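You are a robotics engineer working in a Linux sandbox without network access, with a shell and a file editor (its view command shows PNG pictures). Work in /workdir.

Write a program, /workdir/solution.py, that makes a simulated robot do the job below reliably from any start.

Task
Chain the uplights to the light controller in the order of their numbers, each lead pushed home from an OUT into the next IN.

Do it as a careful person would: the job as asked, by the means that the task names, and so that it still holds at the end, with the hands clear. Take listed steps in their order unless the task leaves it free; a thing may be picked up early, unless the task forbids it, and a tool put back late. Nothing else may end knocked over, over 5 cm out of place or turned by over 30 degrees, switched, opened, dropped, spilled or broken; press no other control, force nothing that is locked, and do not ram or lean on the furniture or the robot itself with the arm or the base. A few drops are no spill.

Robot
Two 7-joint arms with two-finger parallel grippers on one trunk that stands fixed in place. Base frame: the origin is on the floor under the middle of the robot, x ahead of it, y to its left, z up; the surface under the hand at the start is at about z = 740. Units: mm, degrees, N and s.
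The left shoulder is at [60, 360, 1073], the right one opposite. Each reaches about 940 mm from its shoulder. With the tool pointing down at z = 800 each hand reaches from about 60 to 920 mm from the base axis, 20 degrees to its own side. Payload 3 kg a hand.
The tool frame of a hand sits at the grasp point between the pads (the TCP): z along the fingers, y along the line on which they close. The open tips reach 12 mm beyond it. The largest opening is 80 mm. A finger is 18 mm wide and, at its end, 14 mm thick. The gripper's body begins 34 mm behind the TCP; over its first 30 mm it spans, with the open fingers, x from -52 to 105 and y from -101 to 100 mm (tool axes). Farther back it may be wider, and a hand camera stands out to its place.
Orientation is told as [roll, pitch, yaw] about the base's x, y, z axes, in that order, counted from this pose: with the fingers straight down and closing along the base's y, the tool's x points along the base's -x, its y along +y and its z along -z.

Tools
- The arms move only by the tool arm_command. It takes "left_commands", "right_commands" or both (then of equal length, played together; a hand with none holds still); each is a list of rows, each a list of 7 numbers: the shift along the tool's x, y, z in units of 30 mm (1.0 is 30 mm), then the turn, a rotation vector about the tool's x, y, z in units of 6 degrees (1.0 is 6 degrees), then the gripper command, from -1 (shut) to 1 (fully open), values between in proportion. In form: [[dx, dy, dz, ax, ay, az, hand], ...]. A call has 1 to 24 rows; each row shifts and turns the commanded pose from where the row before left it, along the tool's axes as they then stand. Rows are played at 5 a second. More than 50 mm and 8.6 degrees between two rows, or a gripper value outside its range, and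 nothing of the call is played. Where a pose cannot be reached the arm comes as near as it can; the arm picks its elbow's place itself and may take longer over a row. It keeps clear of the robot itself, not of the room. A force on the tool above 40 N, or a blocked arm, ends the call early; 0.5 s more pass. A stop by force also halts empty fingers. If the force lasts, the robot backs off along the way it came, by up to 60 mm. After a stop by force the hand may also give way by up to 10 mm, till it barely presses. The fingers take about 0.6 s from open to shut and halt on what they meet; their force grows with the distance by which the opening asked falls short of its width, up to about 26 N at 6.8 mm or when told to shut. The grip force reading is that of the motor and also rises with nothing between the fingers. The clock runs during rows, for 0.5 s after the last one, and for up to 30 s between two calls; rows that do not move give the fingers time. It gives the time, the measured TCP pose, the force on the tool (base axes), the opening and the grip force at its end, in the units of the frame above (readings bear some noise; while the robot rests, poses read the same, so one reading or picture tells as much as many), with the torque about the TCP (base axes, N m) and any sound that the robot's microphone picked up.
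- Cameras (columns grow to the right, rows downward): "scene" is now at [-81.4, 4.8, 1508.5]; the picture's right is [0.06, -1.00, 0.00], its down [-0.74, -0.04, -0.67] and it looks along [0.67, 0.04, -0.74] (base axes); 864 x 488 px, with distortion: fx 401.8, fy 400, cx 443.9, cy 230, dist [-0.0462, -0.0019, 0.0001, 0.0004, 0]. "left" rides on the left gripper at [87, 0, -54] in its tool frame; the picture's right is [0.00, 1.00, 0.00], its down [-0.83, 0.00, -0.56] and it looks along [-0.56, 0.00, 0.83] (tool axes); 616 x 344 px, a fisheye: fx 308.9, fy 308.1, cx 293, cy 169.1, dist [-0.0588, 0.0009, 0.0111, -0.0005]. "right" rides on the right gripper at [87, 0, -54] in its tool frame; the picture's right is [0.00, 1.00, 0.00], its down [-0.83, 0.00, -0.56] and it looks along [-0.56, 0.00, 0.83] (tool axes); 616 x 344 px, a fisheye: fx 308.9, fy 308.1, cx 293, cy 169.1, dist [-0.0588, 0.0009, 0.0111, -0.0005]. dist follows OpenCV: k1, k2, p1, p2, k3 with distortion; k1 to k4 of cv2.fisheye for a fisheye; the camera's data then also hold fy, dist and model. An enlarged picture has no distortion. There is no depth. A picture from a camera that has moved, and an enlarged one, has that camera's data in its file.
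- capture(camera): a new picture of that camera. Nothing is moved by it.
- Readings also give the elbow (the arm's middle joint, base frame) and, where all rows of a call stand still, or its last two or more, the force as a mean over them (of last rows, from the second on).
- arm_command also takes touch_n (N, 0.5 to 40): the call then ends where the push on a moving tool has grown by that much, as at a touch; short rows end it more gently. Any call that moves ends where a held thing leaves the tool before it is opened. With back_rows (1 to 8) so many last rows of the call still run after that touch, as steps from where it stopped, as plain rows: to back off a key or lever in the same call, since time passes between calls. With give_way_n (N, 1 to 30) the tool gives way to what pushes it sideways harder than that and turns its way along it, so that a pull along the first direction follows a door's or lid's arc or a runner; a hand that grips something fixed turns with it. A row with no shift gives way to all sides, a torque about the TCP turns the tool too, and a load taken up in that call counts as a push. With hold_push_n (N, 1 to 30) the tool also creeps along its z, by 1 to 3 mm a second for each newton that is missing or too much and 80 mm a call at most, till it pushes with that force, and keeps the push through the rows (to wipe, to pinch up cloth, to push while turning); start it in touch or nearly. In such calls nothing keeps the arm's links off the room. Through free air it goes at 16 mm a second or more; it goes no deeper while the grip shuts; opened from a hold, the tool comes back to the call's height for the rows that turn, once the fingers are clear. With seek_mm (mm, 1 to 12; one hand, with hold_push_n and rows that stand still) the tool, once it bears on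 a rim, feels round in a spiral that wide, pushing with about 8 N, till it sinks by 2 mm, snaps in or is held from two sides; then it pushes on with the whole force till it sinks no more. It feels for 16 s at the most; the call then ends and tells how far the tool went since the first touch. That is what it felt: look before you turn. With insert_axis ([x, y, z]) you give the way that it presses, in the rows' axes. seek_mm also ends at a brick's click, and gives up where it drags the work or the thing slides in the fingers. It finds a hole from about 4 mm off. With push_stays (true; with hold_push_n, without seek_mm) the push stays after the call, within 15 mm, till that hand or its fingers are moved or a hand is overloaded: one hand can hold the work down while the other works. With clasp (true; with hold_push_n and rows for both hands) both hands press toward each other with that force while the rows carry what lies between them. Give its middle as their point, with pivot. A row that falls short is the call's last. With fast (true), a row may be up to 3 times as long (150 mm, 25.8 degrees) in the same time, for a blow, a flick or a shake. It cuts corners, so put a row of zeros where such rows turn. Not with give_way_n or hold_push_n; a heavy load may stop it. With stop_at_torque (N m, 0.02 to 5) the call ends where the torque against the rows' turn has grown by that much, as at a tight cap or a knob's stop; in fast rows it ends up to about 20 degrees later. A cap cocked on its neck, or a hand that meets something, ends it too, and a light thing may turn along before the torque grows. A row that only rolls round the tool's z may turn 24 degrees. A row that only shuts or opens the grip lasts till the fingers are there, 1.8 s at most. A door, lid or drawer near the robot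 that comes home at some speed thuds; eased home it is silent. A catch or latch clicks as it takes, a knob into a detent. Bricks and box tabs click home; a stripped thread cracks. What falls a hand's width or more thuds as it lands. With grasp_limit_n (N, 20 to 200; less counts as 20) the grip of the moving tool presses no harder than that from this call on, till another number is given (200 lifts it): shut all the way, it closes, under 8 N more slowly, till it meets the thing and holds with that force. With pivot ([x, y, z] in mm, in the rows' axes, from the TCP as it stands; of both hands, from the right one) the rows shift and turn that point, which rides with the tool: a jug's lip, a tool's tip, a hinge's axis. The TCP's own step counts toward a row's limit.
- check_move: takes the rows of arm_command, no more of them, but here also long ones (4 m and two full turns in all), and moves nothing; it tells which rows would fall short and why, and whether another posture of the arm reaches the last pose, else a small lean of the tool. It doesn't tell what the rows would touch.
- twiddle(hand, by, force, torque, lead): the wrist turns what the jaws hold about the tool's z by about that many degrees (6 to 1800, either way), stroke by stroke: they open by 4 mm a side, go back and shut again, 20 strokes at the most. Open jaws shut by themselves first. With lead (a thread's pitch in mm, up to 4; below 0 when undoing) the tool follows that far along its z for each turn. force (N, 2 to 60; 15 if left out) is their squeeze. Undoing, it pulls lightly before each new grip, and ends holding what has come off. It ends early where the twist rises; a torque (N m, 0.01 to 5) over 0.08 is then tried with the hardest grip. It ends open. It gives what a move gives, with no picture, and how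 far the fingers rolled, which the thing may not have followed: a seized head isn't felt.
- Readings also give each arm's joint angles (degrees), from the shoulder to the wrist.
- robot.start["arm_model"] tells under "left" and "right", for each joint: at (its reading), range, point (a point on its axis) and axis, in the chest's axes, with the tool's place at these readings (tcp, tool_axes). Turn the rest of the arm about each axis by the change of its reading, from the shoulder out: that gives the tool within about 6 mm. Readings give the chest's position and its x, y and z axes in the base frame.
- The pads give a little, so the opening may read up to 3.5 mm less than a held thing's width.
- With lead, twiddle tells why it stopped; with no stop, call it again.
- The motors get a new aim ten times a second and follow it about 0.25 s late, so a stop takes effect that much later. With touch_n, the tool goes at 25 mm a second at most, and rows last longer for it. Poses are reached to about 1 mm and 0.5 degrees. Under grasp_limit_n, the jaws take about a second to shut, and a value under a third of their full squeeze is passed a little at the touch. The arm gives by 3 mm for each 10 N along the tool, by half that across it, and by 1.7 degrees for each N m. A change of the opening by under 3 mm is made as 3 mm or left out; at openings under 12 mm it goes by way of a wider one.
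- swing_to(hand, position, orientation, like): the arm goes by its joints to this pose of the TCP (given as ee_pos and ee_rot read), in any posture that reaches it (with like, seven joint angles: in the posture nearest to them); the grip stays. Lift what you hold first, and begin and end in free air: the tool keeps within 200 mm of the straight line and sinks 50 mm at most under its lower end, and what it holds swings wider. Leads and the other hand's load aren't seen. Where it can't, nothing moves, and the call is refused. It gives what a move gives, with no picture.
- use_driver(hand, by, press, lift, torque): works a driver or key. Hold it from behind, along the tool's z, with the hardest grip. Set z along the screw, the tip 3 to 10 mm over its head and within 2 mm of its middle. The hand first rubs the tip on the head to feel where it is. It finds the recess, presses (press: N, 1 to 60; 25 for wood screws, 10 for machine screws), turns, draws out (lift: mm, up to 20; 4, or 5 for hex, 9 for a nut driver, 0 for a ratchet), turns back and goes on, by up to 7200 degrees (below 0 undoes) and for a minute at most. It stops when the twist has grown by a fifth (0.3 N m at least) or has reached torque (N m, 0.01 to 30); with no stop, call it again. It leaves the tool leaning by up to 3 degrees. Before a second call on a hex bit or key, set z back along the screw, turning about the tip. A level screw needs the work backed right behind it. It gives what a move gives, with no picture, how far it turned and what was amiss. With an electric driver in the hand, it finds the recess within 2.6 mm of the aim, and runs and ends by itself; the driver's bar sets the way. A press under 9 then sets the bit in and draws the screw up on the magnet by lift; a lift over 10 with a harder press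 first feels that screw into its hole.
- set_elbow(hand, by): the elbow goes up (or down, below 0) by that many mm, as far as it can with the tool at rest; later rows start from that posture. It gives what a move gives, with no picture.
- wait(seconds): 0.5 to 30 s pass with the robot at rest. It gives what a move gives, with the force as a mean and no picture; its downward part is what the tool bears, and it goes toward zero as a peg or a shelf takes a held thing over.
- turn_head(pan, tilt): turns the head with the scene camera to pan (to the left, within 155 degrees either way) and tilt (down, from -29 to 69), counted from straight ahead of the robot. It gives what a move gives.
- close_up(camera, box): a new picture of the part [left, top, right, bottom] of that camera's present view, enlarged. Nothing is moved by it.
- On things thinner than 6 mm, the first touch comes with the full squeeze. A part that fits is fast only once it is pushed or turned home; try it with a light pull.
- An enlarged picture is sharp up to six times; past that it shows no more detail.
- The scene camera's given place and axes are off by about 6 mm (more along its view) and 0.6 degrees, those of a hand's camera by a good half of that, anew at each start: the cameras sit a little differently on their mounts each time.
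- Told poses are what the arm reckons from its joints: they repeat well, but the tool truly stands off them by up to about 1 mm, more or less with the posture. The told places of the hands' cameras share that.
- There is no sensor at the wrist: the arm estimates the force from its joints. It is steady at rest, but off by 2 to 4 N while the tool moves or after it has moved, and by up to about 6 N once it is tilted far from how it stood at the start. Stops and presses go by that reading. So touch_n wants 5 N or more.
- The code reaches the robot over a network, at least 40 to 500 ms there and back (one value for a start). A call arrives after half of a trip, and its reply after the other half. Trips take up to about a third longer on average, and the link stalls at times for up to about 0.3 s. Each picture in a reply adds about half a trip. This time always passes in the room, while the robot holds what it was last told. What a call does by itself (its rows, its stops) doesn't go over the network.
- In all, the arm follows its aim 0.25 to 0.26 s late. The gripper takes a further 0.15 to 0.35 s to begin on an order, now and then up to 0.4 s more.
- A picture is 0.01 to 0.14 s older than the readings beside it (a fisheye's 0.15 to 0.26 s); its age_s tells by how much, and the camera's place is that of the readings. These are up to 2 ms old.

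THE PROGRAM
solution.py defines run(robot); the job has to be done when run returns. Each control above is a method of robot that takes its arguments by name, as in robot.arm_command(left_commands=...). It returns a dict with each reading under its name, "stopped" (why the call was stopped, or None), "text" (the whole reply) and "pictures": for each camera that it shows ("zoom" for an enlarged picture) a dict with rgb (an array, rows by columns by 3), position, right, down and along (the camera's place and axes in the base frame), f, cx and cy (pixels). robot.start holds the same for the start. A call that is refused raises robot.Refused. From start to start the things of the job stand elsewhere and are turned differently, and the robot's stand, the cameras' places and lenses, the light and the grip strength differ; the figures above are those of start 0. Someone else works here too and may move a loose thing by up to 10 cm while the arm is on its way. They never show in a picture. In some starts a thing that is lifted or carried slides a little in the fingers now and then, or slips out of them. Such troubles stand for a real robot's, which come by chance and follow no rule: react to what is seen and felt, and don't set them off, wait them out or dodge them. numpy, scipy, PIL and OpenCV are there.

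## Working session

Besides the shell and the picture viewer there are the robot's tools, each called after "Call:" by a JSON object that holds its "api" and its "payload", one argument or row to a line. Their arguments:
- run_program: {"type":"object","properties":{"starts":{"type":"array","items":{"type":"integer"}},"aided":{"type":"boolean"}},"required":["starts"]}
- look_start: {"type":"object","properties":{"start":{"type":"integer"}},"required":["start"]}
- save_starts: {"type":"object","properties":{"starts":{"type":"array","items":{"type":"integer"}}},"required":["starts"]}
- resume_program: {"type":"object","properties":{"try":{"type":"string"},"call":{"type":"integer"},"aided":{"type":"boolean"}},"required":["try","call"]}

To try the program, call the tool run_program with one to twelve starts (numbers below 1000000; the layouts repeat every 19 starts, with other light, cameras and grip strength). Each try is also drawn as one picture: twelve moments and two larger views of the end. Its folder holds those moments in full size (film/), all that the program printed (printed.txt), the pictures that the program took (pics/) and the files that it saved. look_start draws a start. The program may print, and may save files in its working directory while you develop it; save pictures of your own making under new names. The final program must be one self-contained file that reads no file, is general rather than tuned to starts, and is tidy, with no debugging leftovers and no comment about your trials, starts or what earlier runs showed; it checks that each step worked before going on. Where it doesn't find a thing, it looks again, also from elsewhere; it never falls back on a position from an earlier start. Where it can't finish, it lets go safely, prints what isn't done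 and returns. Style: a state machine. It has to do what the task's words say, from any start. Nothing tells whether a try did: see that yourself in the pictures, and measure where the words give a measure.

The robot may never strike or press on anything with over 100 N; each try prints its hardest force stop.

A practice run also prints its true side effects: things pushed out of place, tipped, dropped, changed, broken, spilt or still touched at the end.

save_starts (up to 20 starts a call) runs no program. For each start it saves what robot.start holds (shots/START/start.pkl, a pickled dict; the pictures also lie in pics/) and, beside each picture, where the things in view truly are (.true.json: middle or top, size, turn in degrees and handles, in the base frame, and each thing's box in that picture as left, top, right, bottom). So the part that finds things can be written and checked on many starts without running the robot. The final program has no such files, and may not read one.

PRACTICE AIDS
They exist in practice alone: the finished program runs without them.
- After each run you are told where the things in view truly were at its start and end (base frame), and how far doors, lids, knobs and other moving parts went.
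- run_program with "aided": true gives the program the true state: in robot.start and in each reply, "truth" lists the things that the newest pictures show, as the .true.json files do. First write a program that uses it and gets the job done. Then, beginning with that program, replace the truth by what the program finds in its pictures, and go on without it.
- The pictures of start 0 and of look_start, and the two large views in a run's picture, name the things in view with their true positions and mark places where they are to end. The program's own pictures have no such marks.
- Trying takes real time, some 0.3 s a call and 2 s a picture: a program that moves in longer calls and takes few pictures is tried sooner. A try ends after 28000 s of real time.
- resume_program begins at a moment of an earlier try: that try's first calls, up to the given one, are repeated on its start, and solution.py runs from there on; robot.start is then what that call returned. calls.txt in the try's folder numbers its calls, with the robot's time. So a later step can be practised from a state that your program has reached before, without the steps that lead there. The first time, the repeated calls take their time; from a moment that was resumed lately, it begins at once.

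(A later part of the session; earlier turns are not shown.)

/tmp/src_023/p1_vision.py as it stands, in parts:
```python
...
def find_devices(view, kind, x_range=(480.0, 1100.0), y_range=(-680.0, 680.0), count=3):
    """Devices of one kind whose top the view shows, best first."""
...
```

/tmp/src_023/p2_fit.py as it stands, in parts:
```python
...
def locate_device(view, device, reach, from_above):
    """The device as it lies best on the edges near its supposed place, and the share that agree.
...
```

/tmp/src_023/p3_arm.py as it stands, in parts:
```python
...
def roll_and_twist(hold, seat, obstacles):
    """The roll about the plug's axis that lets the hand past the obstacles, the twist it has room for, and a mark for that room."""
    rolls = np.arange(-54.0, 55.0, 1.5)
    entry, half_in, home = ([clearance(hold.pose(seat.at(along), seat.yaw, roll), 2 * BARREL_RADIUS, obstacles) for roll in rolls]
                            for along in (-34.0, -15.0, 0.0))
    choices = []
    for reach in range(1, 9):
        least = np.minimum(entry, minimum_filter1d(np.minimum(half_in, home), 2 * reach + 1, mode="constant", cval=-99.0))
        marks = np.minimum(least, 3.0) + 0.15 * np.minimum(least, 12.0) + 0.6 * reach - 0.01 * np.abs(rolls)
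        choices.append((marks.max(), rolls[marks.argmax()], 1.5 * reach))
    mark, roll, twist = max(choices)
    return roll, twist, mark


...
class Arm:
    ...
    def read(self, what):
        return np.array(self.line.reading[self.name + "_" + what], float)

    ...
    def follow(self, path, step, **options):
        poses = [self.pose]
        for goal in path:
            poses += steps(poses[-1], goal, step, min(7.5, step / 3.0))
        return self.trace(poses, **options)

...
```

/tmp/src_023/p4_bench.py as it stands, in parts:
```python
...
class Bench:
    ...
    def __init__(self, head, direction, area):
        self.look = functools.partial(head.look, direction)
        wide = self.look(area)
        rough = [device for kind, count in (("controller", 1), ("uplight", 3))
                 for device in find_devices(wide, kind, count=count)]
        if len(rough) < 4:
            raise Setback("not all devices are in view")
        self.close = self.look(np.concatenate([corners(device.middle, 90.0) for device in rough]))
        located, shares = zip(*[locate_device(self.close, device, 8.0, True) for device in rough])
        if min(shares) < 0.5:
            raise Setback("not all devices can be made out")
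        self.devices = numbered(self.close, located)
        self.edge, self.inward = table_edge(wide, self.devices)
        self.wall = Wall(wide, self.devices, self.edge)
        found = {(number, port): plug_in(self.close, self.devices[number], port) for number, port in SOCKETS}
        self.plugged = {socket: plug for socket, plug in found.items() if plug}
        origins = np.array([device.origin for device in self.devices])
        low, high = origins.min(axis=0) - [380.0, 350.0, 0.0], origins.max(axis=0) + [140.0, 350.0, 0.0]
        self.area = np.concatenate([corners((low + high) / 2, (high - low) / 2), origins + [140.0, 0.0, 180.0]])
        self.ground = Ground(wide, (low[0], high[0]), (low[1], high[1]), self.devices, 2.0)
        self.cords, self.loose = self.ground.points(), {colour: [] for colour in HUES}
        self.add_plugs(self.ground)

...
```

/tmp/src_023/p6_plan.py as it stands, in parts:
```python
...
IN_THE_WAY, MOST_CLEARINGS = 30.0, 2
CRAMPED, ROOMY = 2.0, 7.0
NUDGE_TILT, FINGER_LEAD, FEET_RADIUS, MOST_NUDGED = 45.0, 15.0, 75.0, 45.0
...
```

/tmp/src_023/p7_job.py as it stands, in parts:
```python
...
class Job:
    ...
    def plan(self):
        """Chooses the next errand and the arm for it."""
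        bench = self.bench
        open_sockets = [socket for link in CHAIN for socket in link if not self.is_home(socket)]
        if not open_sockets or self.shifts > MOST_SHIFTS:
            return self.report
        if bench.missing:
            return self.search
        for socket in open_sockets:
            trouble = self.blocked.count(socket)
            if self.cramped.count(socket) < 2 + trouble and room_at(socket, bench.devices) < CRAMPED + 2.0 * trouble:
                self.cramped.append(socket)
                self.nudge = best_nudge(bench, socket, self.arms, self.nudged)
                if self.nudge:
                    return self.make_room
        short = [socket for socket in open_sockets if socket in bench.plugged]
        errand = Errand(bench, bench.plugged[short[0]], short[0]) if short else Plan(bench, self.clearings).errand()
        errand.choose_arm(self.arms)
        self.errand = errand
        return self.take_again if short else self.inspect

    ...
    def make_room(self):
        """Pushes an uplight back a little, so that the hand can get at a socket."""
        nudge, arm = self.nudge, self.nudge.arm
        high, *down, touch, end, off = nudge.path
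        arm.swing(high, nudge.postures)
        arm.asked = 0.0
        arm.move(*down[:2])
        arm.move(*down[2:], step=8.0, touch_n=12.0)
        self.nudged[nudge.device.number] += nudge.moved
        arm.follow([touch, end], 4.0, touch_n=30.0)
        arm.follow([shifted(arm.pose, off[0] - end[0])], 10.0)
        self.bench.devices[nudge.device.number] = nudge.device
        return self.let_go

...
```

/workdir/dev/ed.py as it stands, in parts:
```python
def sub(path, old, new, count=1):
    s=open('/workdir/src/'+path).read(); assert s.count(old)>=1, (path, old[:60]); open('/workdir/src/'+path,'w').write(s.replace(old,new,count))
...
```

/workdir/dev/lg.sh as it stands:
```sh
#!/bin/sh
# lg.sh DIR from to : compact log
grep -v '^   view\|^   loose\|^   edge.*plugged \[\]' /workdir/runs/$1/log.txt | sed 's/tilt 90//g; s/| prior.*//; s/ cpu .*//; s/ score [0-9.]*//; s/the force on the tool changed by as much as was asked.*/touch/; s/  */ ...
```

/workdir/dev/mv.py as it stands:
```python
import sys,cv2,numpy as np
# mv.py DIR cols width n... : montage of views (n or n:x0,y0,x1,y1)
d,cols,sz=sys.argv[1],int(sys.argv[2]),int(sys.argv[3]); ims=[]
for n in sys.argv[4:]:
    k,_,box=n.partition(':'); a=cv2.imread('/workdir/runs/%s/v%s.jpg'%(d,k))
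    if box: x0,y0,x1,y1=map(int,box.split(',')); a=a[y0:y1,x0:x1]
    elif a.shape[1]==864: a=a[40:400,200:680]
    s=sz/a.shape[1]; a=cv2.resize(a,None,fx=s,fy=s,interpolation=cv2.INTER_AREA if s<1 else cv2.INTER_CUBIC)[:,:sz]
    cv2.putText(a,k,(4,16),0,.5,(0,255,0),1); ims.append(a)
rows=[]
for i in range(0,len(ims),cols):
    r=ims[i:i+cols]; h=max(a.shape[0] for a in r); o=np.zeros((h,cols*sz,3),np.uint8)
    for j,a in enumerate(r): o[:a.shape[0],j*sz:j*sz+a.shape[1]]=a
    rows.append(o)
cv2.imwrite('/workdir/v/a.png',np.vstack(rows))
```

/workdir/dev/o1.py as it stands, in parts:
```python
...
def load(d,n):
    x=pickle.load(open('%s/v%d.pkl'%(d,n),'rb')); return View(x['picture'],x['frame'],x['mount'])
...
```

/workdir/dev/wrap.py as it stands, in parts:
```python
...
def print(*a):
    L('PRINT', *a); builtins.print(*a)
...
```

View /workdir/runs/023_start26/film.png

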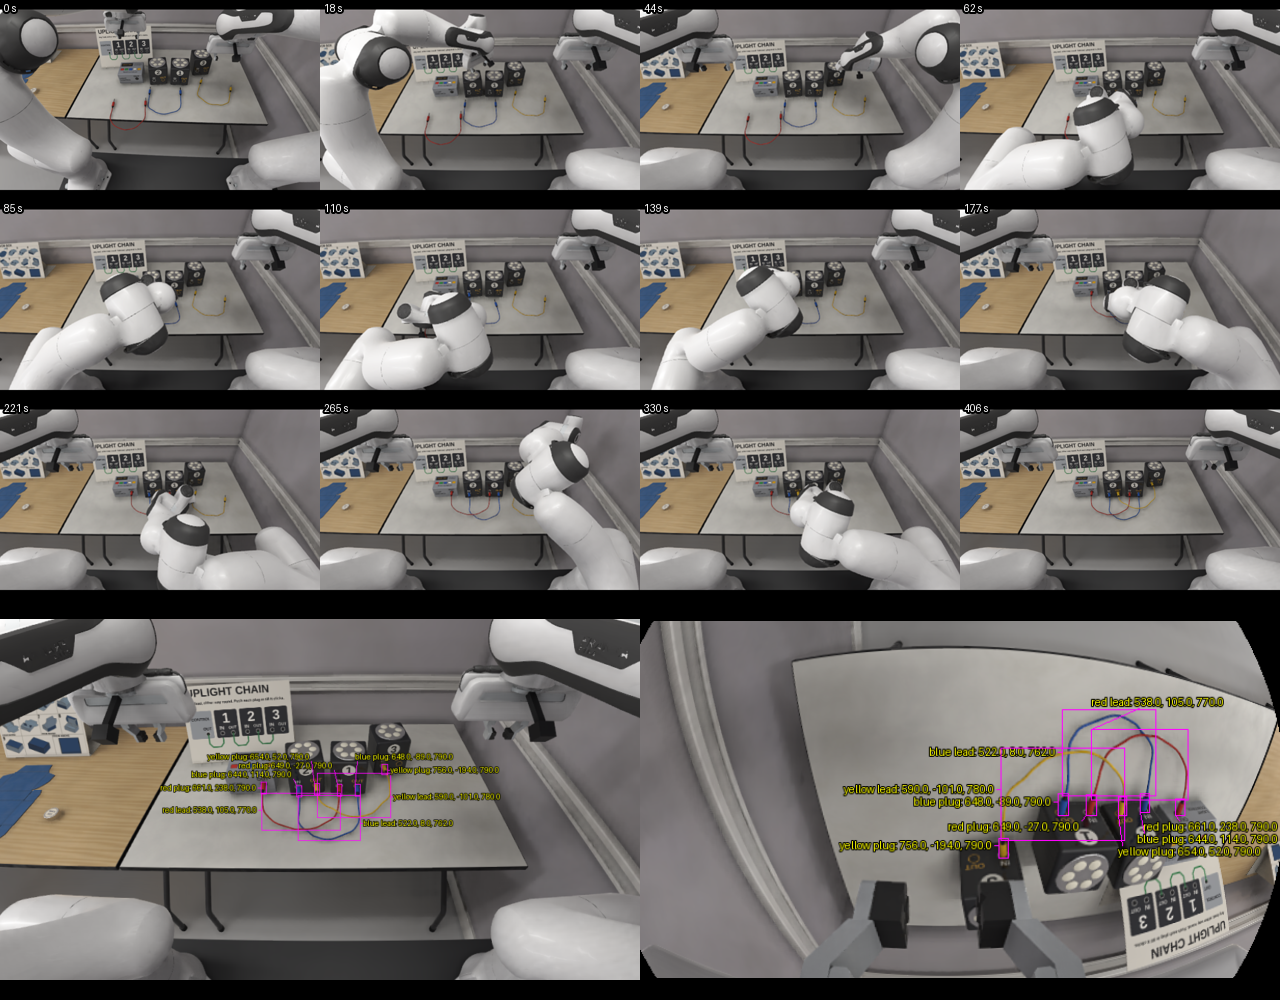

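```bash
cd /workdir
for s in 53 26 27 20; do stat -c '%w %y' runs/023_start$s/log.txt runs/023_start$s/v1.jpg | cut -c12-19,47-55 | tr '\n' ' '; echo; done; dev/lg.sh 023_start53 1 8; dev/lg.sh 023_start53 | awk '/nudge for/{f=1} f' | head -9; dev/lg.sh 023_start53 | awk '/errand yellow \[ 593/{f=1} f' | head -78
```

```text
15:30:54 15:53:53 15:31:06 15:31:06 
15:30:57 15:47:12 15:31:08 15:31:08 
15:30:57 15:52:35 15:31:10 15:31:10 
15:30:57 15:53:32 15:31:08 15:31:08 
== survey #0 t 0.00
 swing left [ 380.0 340.0 1200.0] J [1, -44, 2, 139, 1, 85, 2] off [0] dt 2.20
 swing right [ 380.0 -340.0 1200.0] J [1, -44, 2, 139, 1, 85, 2] off [0] dt 2.30
PRINT Setback in survey: not all devices can be made out
== recover #5 t 5.80
== let_go #5 t 5.80
== survey #5 t 5.80
 devices 0:[801, 283] -5.5 () 1:[779, -69] 1.1 () 2:[828, 99] -6.3 () 3:[854, -236] -26.3 ()
 nudge for (3, 'IN') 3 [ 808.0 -273.0 792.3] [ 29.7 -29.7 0.0] moved 26.61 to [ 846.2 -258.5 740.3] -10.91 right
== make_room #39 t 61.90
 swing right [ 749.3 -252.6 1010.0] J [76, 61, -80, 104, 62, 47, 4] off [3, 65, 127] dt 14.70
 ! arm_command #43 stopped in row 14 (right hand): the force on the tool passed its limit at 40 N (the readings are from after the stop); the commanded pose is now the measured one None
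== let_go #44 t 85.20
== survey #46 t 88.80
 swing right [ 380.0 -316.2 1200.0] J [2, -43, 4, 138, 3, 85, 5] off [0] dt 3.60
 devices 0:[763, 276] -4.5 () 1:[751, -69] 2.7 () 2:[795, 97] -5.4 () 3:[835, -254] -12.3 ()
== plan #50 t 93.50
 errand yellow [ 593.0 -155.9] 0.00 (2, 'OUT') [[], [], [71, 112]]
 roll_and_twist -22.50 1.50 2.55 clear 1.89
 posture L 26.48 4
== inspect #204 t 399.40 left (2, 'OUT') yellow J [1, -43, 2, 138, 1, 85, 2] op 23.30
 ! refused swing_to it found no way there; nothing moved
 swing left [ 507.0 -155.9 1010.0] J [4, 42, 59, 88, -37, 71, 70] off [128, 0, 41, 87] dt 10.20
 fit_plug [ 592.6 -157.0 747.3] -3.32 share 0.86 moved [-0.4 -1.1 -0.0] pitch -0.00 dyaw -3.32 err [0.6 0.4 0.3] yaw -0.3 
 best_grasp [ 565.8 -155.4 747.3] -3.32 28.00 14.60 cost 0.00 gap 63.96 clear 13.80
 shifting False lifting 2 place [ 561.2 -155.2 756.5]
== take #208 t 410.70 left (2, 'OUT') yellow J [4, 42, 59, 89, -37, 71, 70] op 23.30
== aim #213 t 419.60 left (2, 'OUT') yellow J [17, 48, 37, 100, -79, 43, 99] op 13.40
 locate_device uplight [796.9 96.9 738.8] -5.57 share 0.76 moved [ 1.3 0.2 -1.5] -0.12 err [ 1.1 -0.1] yaw -0.6
 fit_plug (held) 0.88
 fit_plug (held) 0.88
 fit_held [705.7 59.8 851.6] share 0.88 moved [-1.7 -0.1 -0.8] pitch -0.30 err [-0.3 0.5 -1.4] yaw -0.4 
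== enter #216 t 424.20 left (2, 'OUT') yellow J [-8, 40, 34, 108, -75, 26, 75] op 13.40
 roll_and_twist -28.50 12.00 -0.07 clear -3.99
 ! arm_command #220 stopped in row 11 (left hand): touch
 #220 d 9.84 off [-0.1 0.2] F [ 4.1 0.9 -0.8] op 13.40 err [-0.1 -0.5 -1. ] yaw 0.2 | err [ 1.1 -0.1] yaw -0.6
== push #220 t 435.90 left (2, 'OUT') yellow J [-20, 66, 42, 93, -70, 6, 61] op 13.40
 #221 d 12.50 off [-0.3 -0.5] F [3.1 1.9 0.1] op 13.40 err [-0.5 0.1 -0.7] yaw 0.3 tilt 91 | err [ 1.1 -0.1] yaw -0.6
 #222 d 15.58 off [-0.2 -0.3] F [ 3.3 3.2 -1.0] op 13.40 err [-0.4 -0.2 -1.5] yaw 0.2 tilt 91 | err [ 1.1 -0.1] yaw -0.6
 #223 d 17.24 off [-0.1 -0.0] F [ 8.5 0.8 -3.0] op 13.40 err [ 0.2 -0.3 -1.3] yaw 0.1 | err [ 1.1 -0.1] yaw -0.6
 #224 d 17.95 off [-0.1 -0.0] F [ 8.7 3.1 -1.6] op 13.40 err [-0. -0.3 -1.3] yaw 0.1 tilt 91 | err [ 1.1 -0.1] yaw -0.6
 #225 d 18.47 off [-0.2 -0.1] F [ 9.5 0.8 -0.9] op 13.40 err [ 0.5 -0.4 -1.4] yaw 0.2 tilt 91 | err [ 1.1 -0.1] yaw -0.6
 #226 d 18.99 off [-0.2 -0.2] F [11.5 4.1 -2.3] op 13.40 err [-0. -0.5 -1.5] yaw 0.2 tilt 91 | err [ 1.1 -0.1] yaw -0.6
 #227 d 20.90 off [-0.2 -0.3] F [5.8 1.3 1.5] op 13.40 err [-0.1 -0.7 -1.5] yaw 0.1 tilt 91 | err [ 1.1 -0.1] yaw -0.6
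 ! arm_command #228 stopped in row 7 (left hand): the force on the tool passed its limit at 40 N (the readings are from after the stop); the commanded pose is now the measured one None
 #228 d 23.14 off [-0.2 1.0] F [ 0.4 1.1 -3.7] op 13.40 err [ 0.1 0.4 -0.2] yaw -0.3 | err [ 1.1 -0.1] yaw -0.6
== let_go #228 t 454.30 left (2, 'OUT') yellow J [-23, 72, 46, 92, -60, 4, 49] op 13.40
== survey #230 t 457.90
 swing left [ 380.0 340.0 1200.0] J [1, -44, 2, 138, 1, 85, 2] off [0] dt 3.60
 devices 0:[764, 276] -4.5 () 1:[751, -69] 2.7 () 2:[796, 97] -5.4 () 3:[835, -254] -12.3 ()
 edge [462.5 9.9 740.2] wall -573.84 plugged [((0, 'OUT'), 'red', 0.76, 2.2), ((1, 'IN'), 'red', 0.85, 1.0), ((1, 'OUT'), 'blue', 0.89, 0.4), ((2, 'IN'), 'blue', 0.85, 1.3), ((2, 'OUT'), 'ye
== plan #234 t 462.60
 roll_and_twist -27.00 7.50 2.66 clear -0.06
 posture L 30.00 3
== take_again #234 t 462.60 left (2, 'OUT') yellow J [1, -44, 2, 138, 1, 85, 2] op 23.30
 swing left [ 699.9 74.8 1010.0] J [70, 53, -69, 82, 50, 78, -6] off [3, 97, 36] dt 9.60
 locate_device uplight [796.7 97.2 738.8] -5.47 share 0.79 moved [ 0.8 0.5 -1.4] -0.10 err [0.9 0.2] yaw -0.5
 fit_plug [787.8 67.2 789.5] -5.52 share 0.85 moved [2.9 0.3 0.7] pitch 0.10 dyaw -0.05 err [ 0.7 0.9 -0.6] yaw 0.5 
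 roll_and_twist -27.00 9.00 1.88 clear -1.26
== push #242 t 481.90 left (2, 'OUT') yellow J [58, 63, -45, 90, 107, 39, -45] op 13.70
 ! arm_command #243 stopped in row 7 (left hand): the force on the tool passed its limit at 40 N (the readings are from after the stop); the commanded pose is now the measured one None
 #243 d 25.18 off [0.5 1.3] F [ 1.7 0.3 -1.0] err [1.1 0. 0.2] yaw 0.6 | err [0.9 0.2] yaw 0.5
== let_go #243 t 483.90 left (2, 'OUT') yellow J [55, 61, -43, 90, 111, 42, -48] op 13.70
== survey #245 t 487.50
 swing left [ 380.0 340.0 1200.0] J [1, -44, 2, 139, 2, 85, 2] off [0] dt 3.20
 devices 0:[764, 276] -4.4 () 1:[751, -69] 2.7 () 2:[796, 97] -5.5 () 3:[835, -254] -12.3 ()
 edge [462.5 9.9 740.2] wall -573.89 plugged [((0, 'OUT'), 'red', 0.76, 2.2), ((1, 'IN'), 'red', 0.85, 0.9), ((1, 'OUT'), 'blue', 0.89, 0.4), ((2, 'IN'), 'blue', 0.86, 1.1), ((2, 'OUT'), 'ye
== plan #249 t 491.80
 roll_and_twist -22.50 1.50 2.64 clear 1.97
 posture L 30.00 4
== take_again #249 t 491.80 left (2, 'OUT') yellow J [1, -44, 2, 139, 2, 85, 2] op 23.50
 swing left [ 700.6 75.1 1010.0] J [70, 53, -69, 82, 49, 78, -6] off [3, 125, 36, 82] dt 11.00
 locate_device uplight [796.7 97.4 738.4] -5.59 share 0.79 moved [ 0.8 0.4 -1.8] -0.11 err [0.9 0.3] yaw 0.4
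 fit_plug [788.5 67.3 789.2] -5.57 share 0.88 moved [3.8 0.2 0.8] pitch 0.09 dyaw 0.02 err [ 0.5 0. -0.8] yaw 0.4 
 roll_and_twist -27.00 9.00 1.71 clear -1.41
== push #256 t 511.60 left (2, 'OUT') yellow J [58, 63, -45, 90, 107, 38, -45] op 13.70
 #257 d 26.33 off [0.0 0.8] F [ 2.3 -0.3 0.8] err [ 0.1 -0.4 -0.7] yaw 0.5 | err [0.9 0.3] yaw 0.4
 ! arm_command #258 stopped in row 6 (left hand): the force on the tool passed its limit at 40 N (the readings are from after the stop); the commanded pose is now the measured one snap
 #258 d 28.13 off [-0.0 1.2] F [-1.3 1.5 3.4] err [ 0.9 -0.4 -0.3] yaw 0.7 | err [0.9 0.3] yaw 0.4
== let_go #258 t 515.70 left (2, 'OUT') yellow J [58, 63, -45, 89, 106, 39, -44] op 13.70
== survey #260 t 519.10
 swing left [ 380.0 340.0 1200.0] J [1, -43, 2, 138, 1, 85, 2] off [0] dt 3.40
 devices 0:[764, 277] -4.4 () 1:[751, -69] 2.7 () 2:[796, 97] -5.6 () 3:[835, -254] -12.3 ()
 edge [462.6 10.0 740.2] wall -577.88 plugged [((0, 'OUT'), 'red', 0.76, 1.9), ((1, 'IN'), 'red', 0.85, 1.0), ((1, 'OUT'), 'blue', 0.89, 0.4), ((2, 'IN'), 'blue', 0.86, 1.1), ((2, 'OUT'), 'y
== plan #264 t 523.60
 errand yellow [ 695.6 -208.6] 135.00 (3, 'IN') [[], [], [96]]
 roll_and_twist 36.00 10.50 7.55 clear 4.72
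 posture R 28.91 4
== inspect #264 t 523.60 right (3, 'IN') yellow J [2, -43, 4, 138, 3, 85, 5] op 23.30
 swing right [ 697.0 -237.2 1010.0] J [67, 55, -77, 90, 44, 82, -74] off [3, 33, 78, 39] dt 11.60
 fit_plug [ 716.7 -226.5 747.3] -31.82 share 1.00 moved [-0.9 -0.6 -0.0] pitch 0.00 dyaw -1.82 err [-0.6 -1.3 -0.7] yaw 0.2 
 best_grasp [ 693.9 -212.3 747.3] -21.82 28.00 14.60 cost 1.00 gap 62.40 clear 5.37
 shifting False lifting 2 place [ 690.0 -209.9 756.5]
== take #267 t 536.30 right (3, 'IN') yellow J [67, 55, -77, 90, 44, 82, -74] op 23.30
== aim #272 t 546.90 right (3, 'IN') yellow J [87, 75, -69, 117, 89, 37, -6] op 13.40
```

```bash
cd /workdir && sed -n 40,47p runs/023_start53/calls.txt | cut -c1-400; ls runs/023_start53 | grep -v '^v\|^state'; ls runs/023_start53/film; python3 dev/mv.py 023_start53 2 800 1 2 15 16
```

```text
40 76.6 s swing_to
41 78.7 s arm_command
42 80.6 s arm_command
43 84.1 s arm_command
44 85.2 s arm_command
45 86.5 s arm_command
46 88.8 s arm_command
47 89.9 s arm_command
calls.txt
film
film.png
log.txt
pics
printed.txt
solution.py
00_0s.png
01_19s.png
02_50s.png
03_84s.png
04_106s.png
05_136s.png
06_188s.png
07_238s.png
08_299s.png
09_375s.png
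10_492s.png
11_592s.png
```

View /workdir/v/a.png

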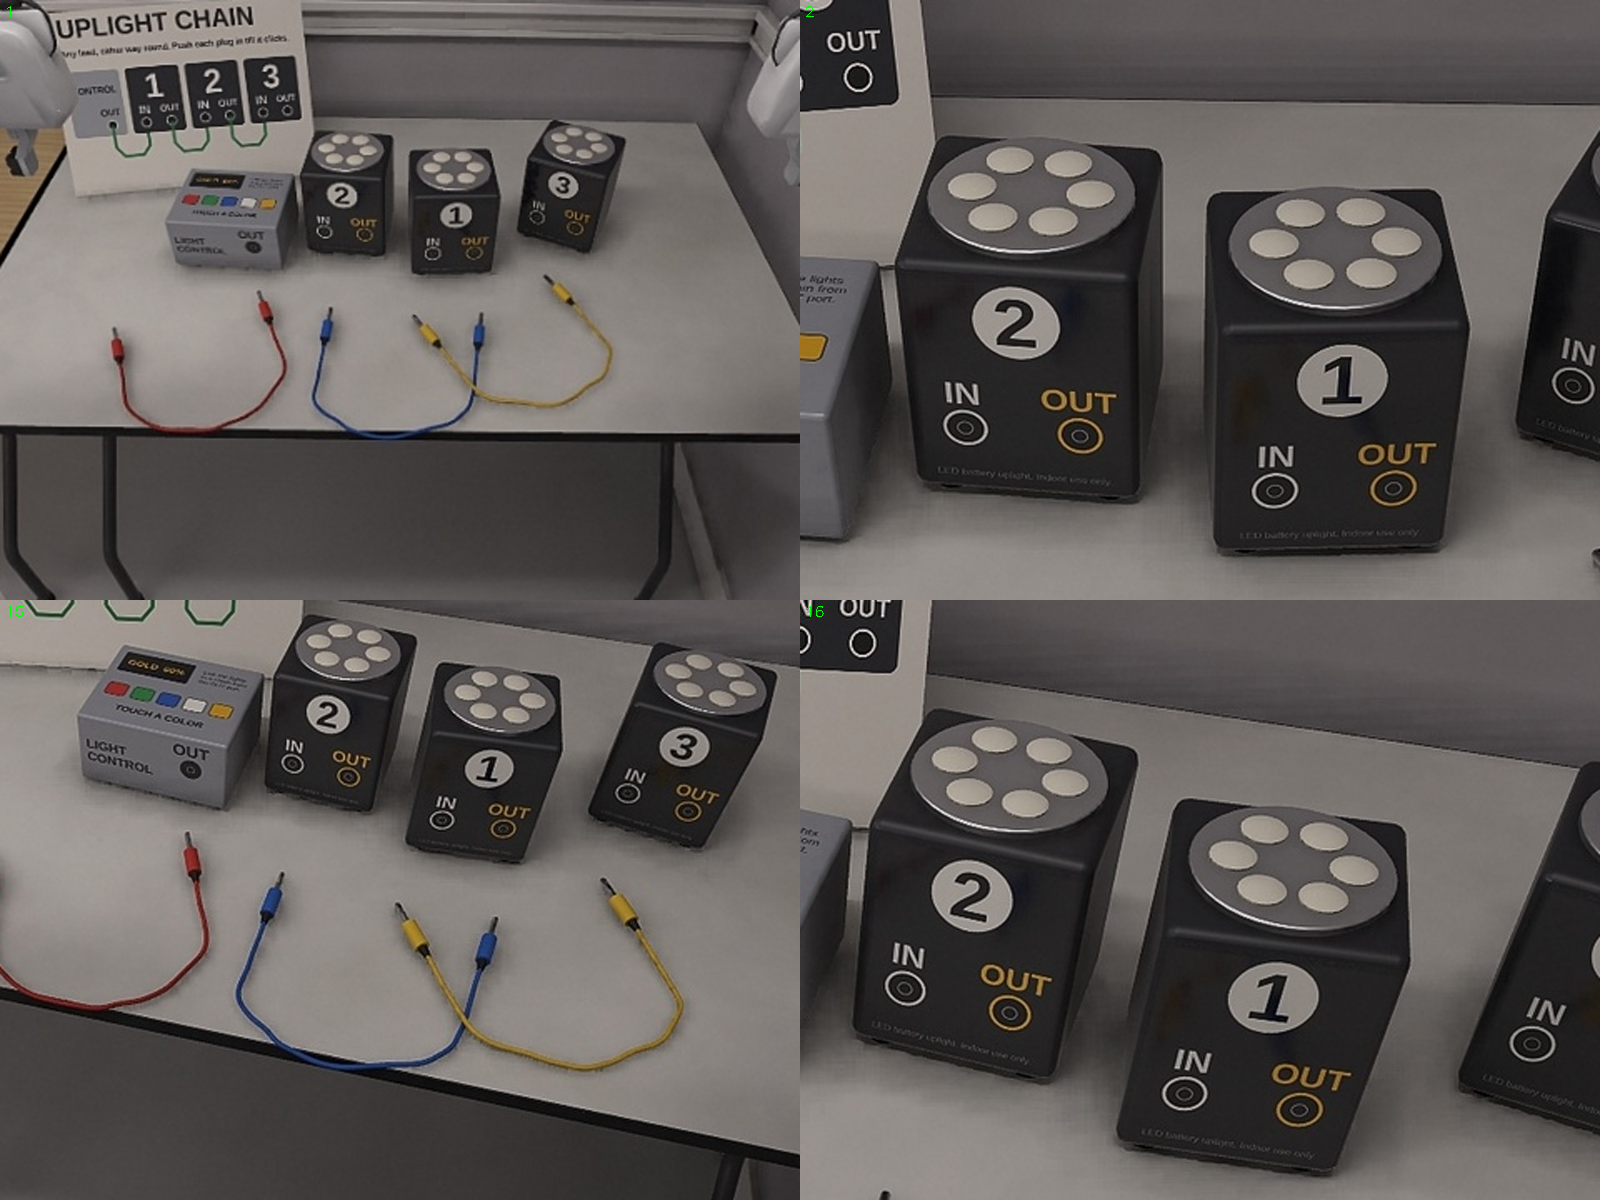

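```bash
cd /workdir && cat dev/mv.py; cat > dev/h3.py <<'EOF'
import sys; sys.path.insert(0,'dev')
exec(open('dev/o1.py').read().split("if __name__")[0])
d='runs/023_start53'
for a in (1,3):
    wide,close=load(d,a),load(d,a+1); print(wide.rgb.shape, close.rgb.shape, close.focal)
    rough=[x for k,c in (("controller",1),("uplight",3)) for x in find_devices(wide,k,count=c)]
    for r in rough:
        l,s=locate_device(close,r,8.0,True); print(r.kind,r.origin.round(),r.yaw,round(r.score,2),'->',l.origin.round(),round(l.yaw,1),round(s,2))
EOF
python3 dev/h3.py
```

```text
import sys,cv2,numpy as np
# mv.py DIR cols width n... : montage of views (n or n:x0,y0,x1,y1)
d,cols,sz=sys.argv[1],int(sys.argv[2]),int(sys.argv[3]); ims=[]
for n in sys.argv[4:]:
    k,_,box=n.partition(':'); a=cv2.imread('/workdir/runs/%s/v%s.jpg'%(d,k))
    if box: x0,y0,x1,y1=map(int,box.split(',')); a=a[y0:y1,x0:x1]
    elif a.shape[1]==864: a=a[40:400,200:680]
    s=sz/a.shape[1]; a=cv2.resize(a,None,fx=s,fy=s,interpolation=cv2.INTER_AREA if s<1 else cv2.INTER_CUBIC)[:,:sz]
    cv2.putText(a,k,(4,16),0,.5,(0,255,0),1); ims.append(a)
rows=[]
for i in range(0,len(ims),cols):
    r=ims[i:i+cols]; h=max(a.shape[0] for a in r); o=np.zeros((h,cols*sz,3),np.uint8)
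    for j,a in enumerate(r): o[:a.shape[0],j*sz:j*sz+a.shape[1]]=a
    rows.append(o)
cv2.imwrite('/workdir/v/a.png',np.vstack(rows))
(488, 864, 3) (486, 864, 3) [1263.4 1263.4]
controller [808. 284. 740.] -5.0 0.64 -> [803. 281. 740.] -7.5 0.48
uplight [785. -70. 740.] 2.0 0.82 -> [783. -71. 740.] 1.3 0.6
uplight [838.  99. 740.] -6.0 0.75 -> [832.  98. 740.] -5.9 0.57
uplight [ 862. -236.  740.] -28.0 0.68 -> [ 860. -238.  740.] -25.7 0.6
(488, 864, 3) (486, 864, 3) [1173. 1173.]
controller [803. 284. 740.] -5.0 0.65 -> [801. 283. 740.] -5.5 0.58
uplight [778. -69. 740.] 4.0 0.82 -> [779. -69. 740.] 1.1 0.65
uplight [830.  99. 740.] -6.0 0.8 -> [828.  99. 740.] -6.3 0.59
uplight [ 856. -231.  740.] -30.0 0.67 -> [ 854. -236.  740.] -26.3 0.64
```

View /workdir/runs/023_start53/film/03_84s.png

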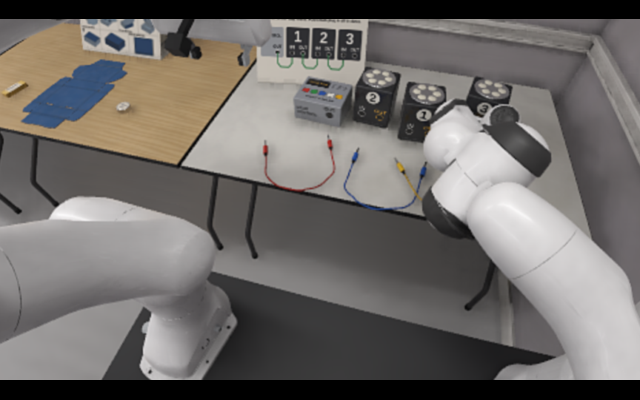

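```bash
cd /workdir && cat > /tmp/e4.py <<'EOF'
exec(open('dev/ed.py').read())
sub('p4_bench.py', 'if min(shares) < 0.5:', 'if min(shares) < 0.3:')
sub('p3_arm.py', "marks = np.minimum(least, 3.0) + 0.15 * np.minimum(least, 12.0) + 0.6 * reach - 0.01 * np.abs(rolls)",
 "marks = np.interp(least, (-99.0, 0.0, 3.0, 12.0), (-250.0, 0.0, 3.45, 4.8)) + 0.6 * reach - 0.01 * np.abs(rolls)")
sub('p6_plan.py', 'CRAMPED, ROOMY = 2.0, 7.0', 'CRAMPED, ROOMY = 4.5, 7.0')
sub('p7_job.py', 'arm.follow([touch, end], 4.0, touch_n=30.0)', 'arm.follow([touch, end], 3.0, touch_n=30.0)')
sub('p7_job.py', 'CRAMPED + 2.0 * trouble', 'CRAMPED + trouble')
EOF
python3 /tmp/e4.py; python3 dev/t9.py; dev/build.sh
```

```text
0 [9.6, 9.6, 9.6, 9.6, 9.6, 9.6] 1.1s
1 [9.6, 9.3, 9.6, 9.6, 8.9, 9.4] 1.2s
2 [8.2, 9.2, 3.8, 9.6, 9.6, 9.6] 1.3s
     (1, 'OUT') 3 [ -0. -45.  52.] [ 39. -16.   0.] moved 27 turn 14 right [8.2, 9.2, 5.6, 9.6, 9.6, 9.6] 14.3s
3 [9.6, 9.6, 9.6, 9.6, 9.6, 9.0] 1.2s
4 [9.6, 9.6, 9.6, 8.7, 4.4, 8.2] 1.1s
     (2, 'OUT') 1 [ -0. -45.  52.] [13. -7.  0.] moved 10 turn 5 right [9.6, 9.6, 9.6, 9.4, 8.4, 8.0] 11.6s
5 [9.1, 3.8, 9.0, 9.6, 9.6, 9.6] 1.1s
     (1, 'IN') 2 [  0. -45.  52.] [27. -9.  0.] moved 18 turn 9 right [9.4, 8.6, 9.2, 9.6, 9.6, 9.6] 8.6s
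6 [5.7, 9.6, 9.6, 9.6, 9.6, -12.4] 0.9s
     (3, 'IN') 3 [  0. -45.  52.] [ 31. -29.   0.] moved 27 turn 14 right [5.7, 9.6, 9.6, 9.6, 9.6, 6.9] 7.7s
7 [9.4, 9.6, 9.6, 9.6, 9.6, 7.5] 0.8s
8 [9.6, 9.6, 9.6, 9.6, 9.6, 5.8] 0.9s
9 [9.6, 8.1, 9.1, 9.6, 9.6, 9.6] 1.0s
10 [9.6, 7.8, 9.6, 9.5, 9.6, 9.6] 1.1s
11 [9.6, 9.0, 9.6, 9.6, 9.6, 6.1] 0.9s
12 [9.6, 8.0, 9.6, 9.6, 9.6, 9.6] 0.8s
14 [9.6, 9.6, 9.6, 9.6, 9.6, 9.6] 1.0s
15 [9.6, 9.6, 9.6, 9.3, 8.9, -4.7] 1.0s
     (3, 'IN') 3 [ -0. -45.  52.] [ 30. -30.   0.] moved 27 turn 14 right [9.6, 9.6, 9.6, 9.3, 8.9, 8.5] 7.9s
16 [9.6, 9.6, 9.6, 9.6, 9.5, 9.6] 1.3s
17 [9.6, 9.6, 9.6, 9.5, 9.6, 9.6] 1.1s
18 [9.6, 9.6, 9.6, 9.6, 9.4, 8.2] 1.2s
1950 solution.py
```

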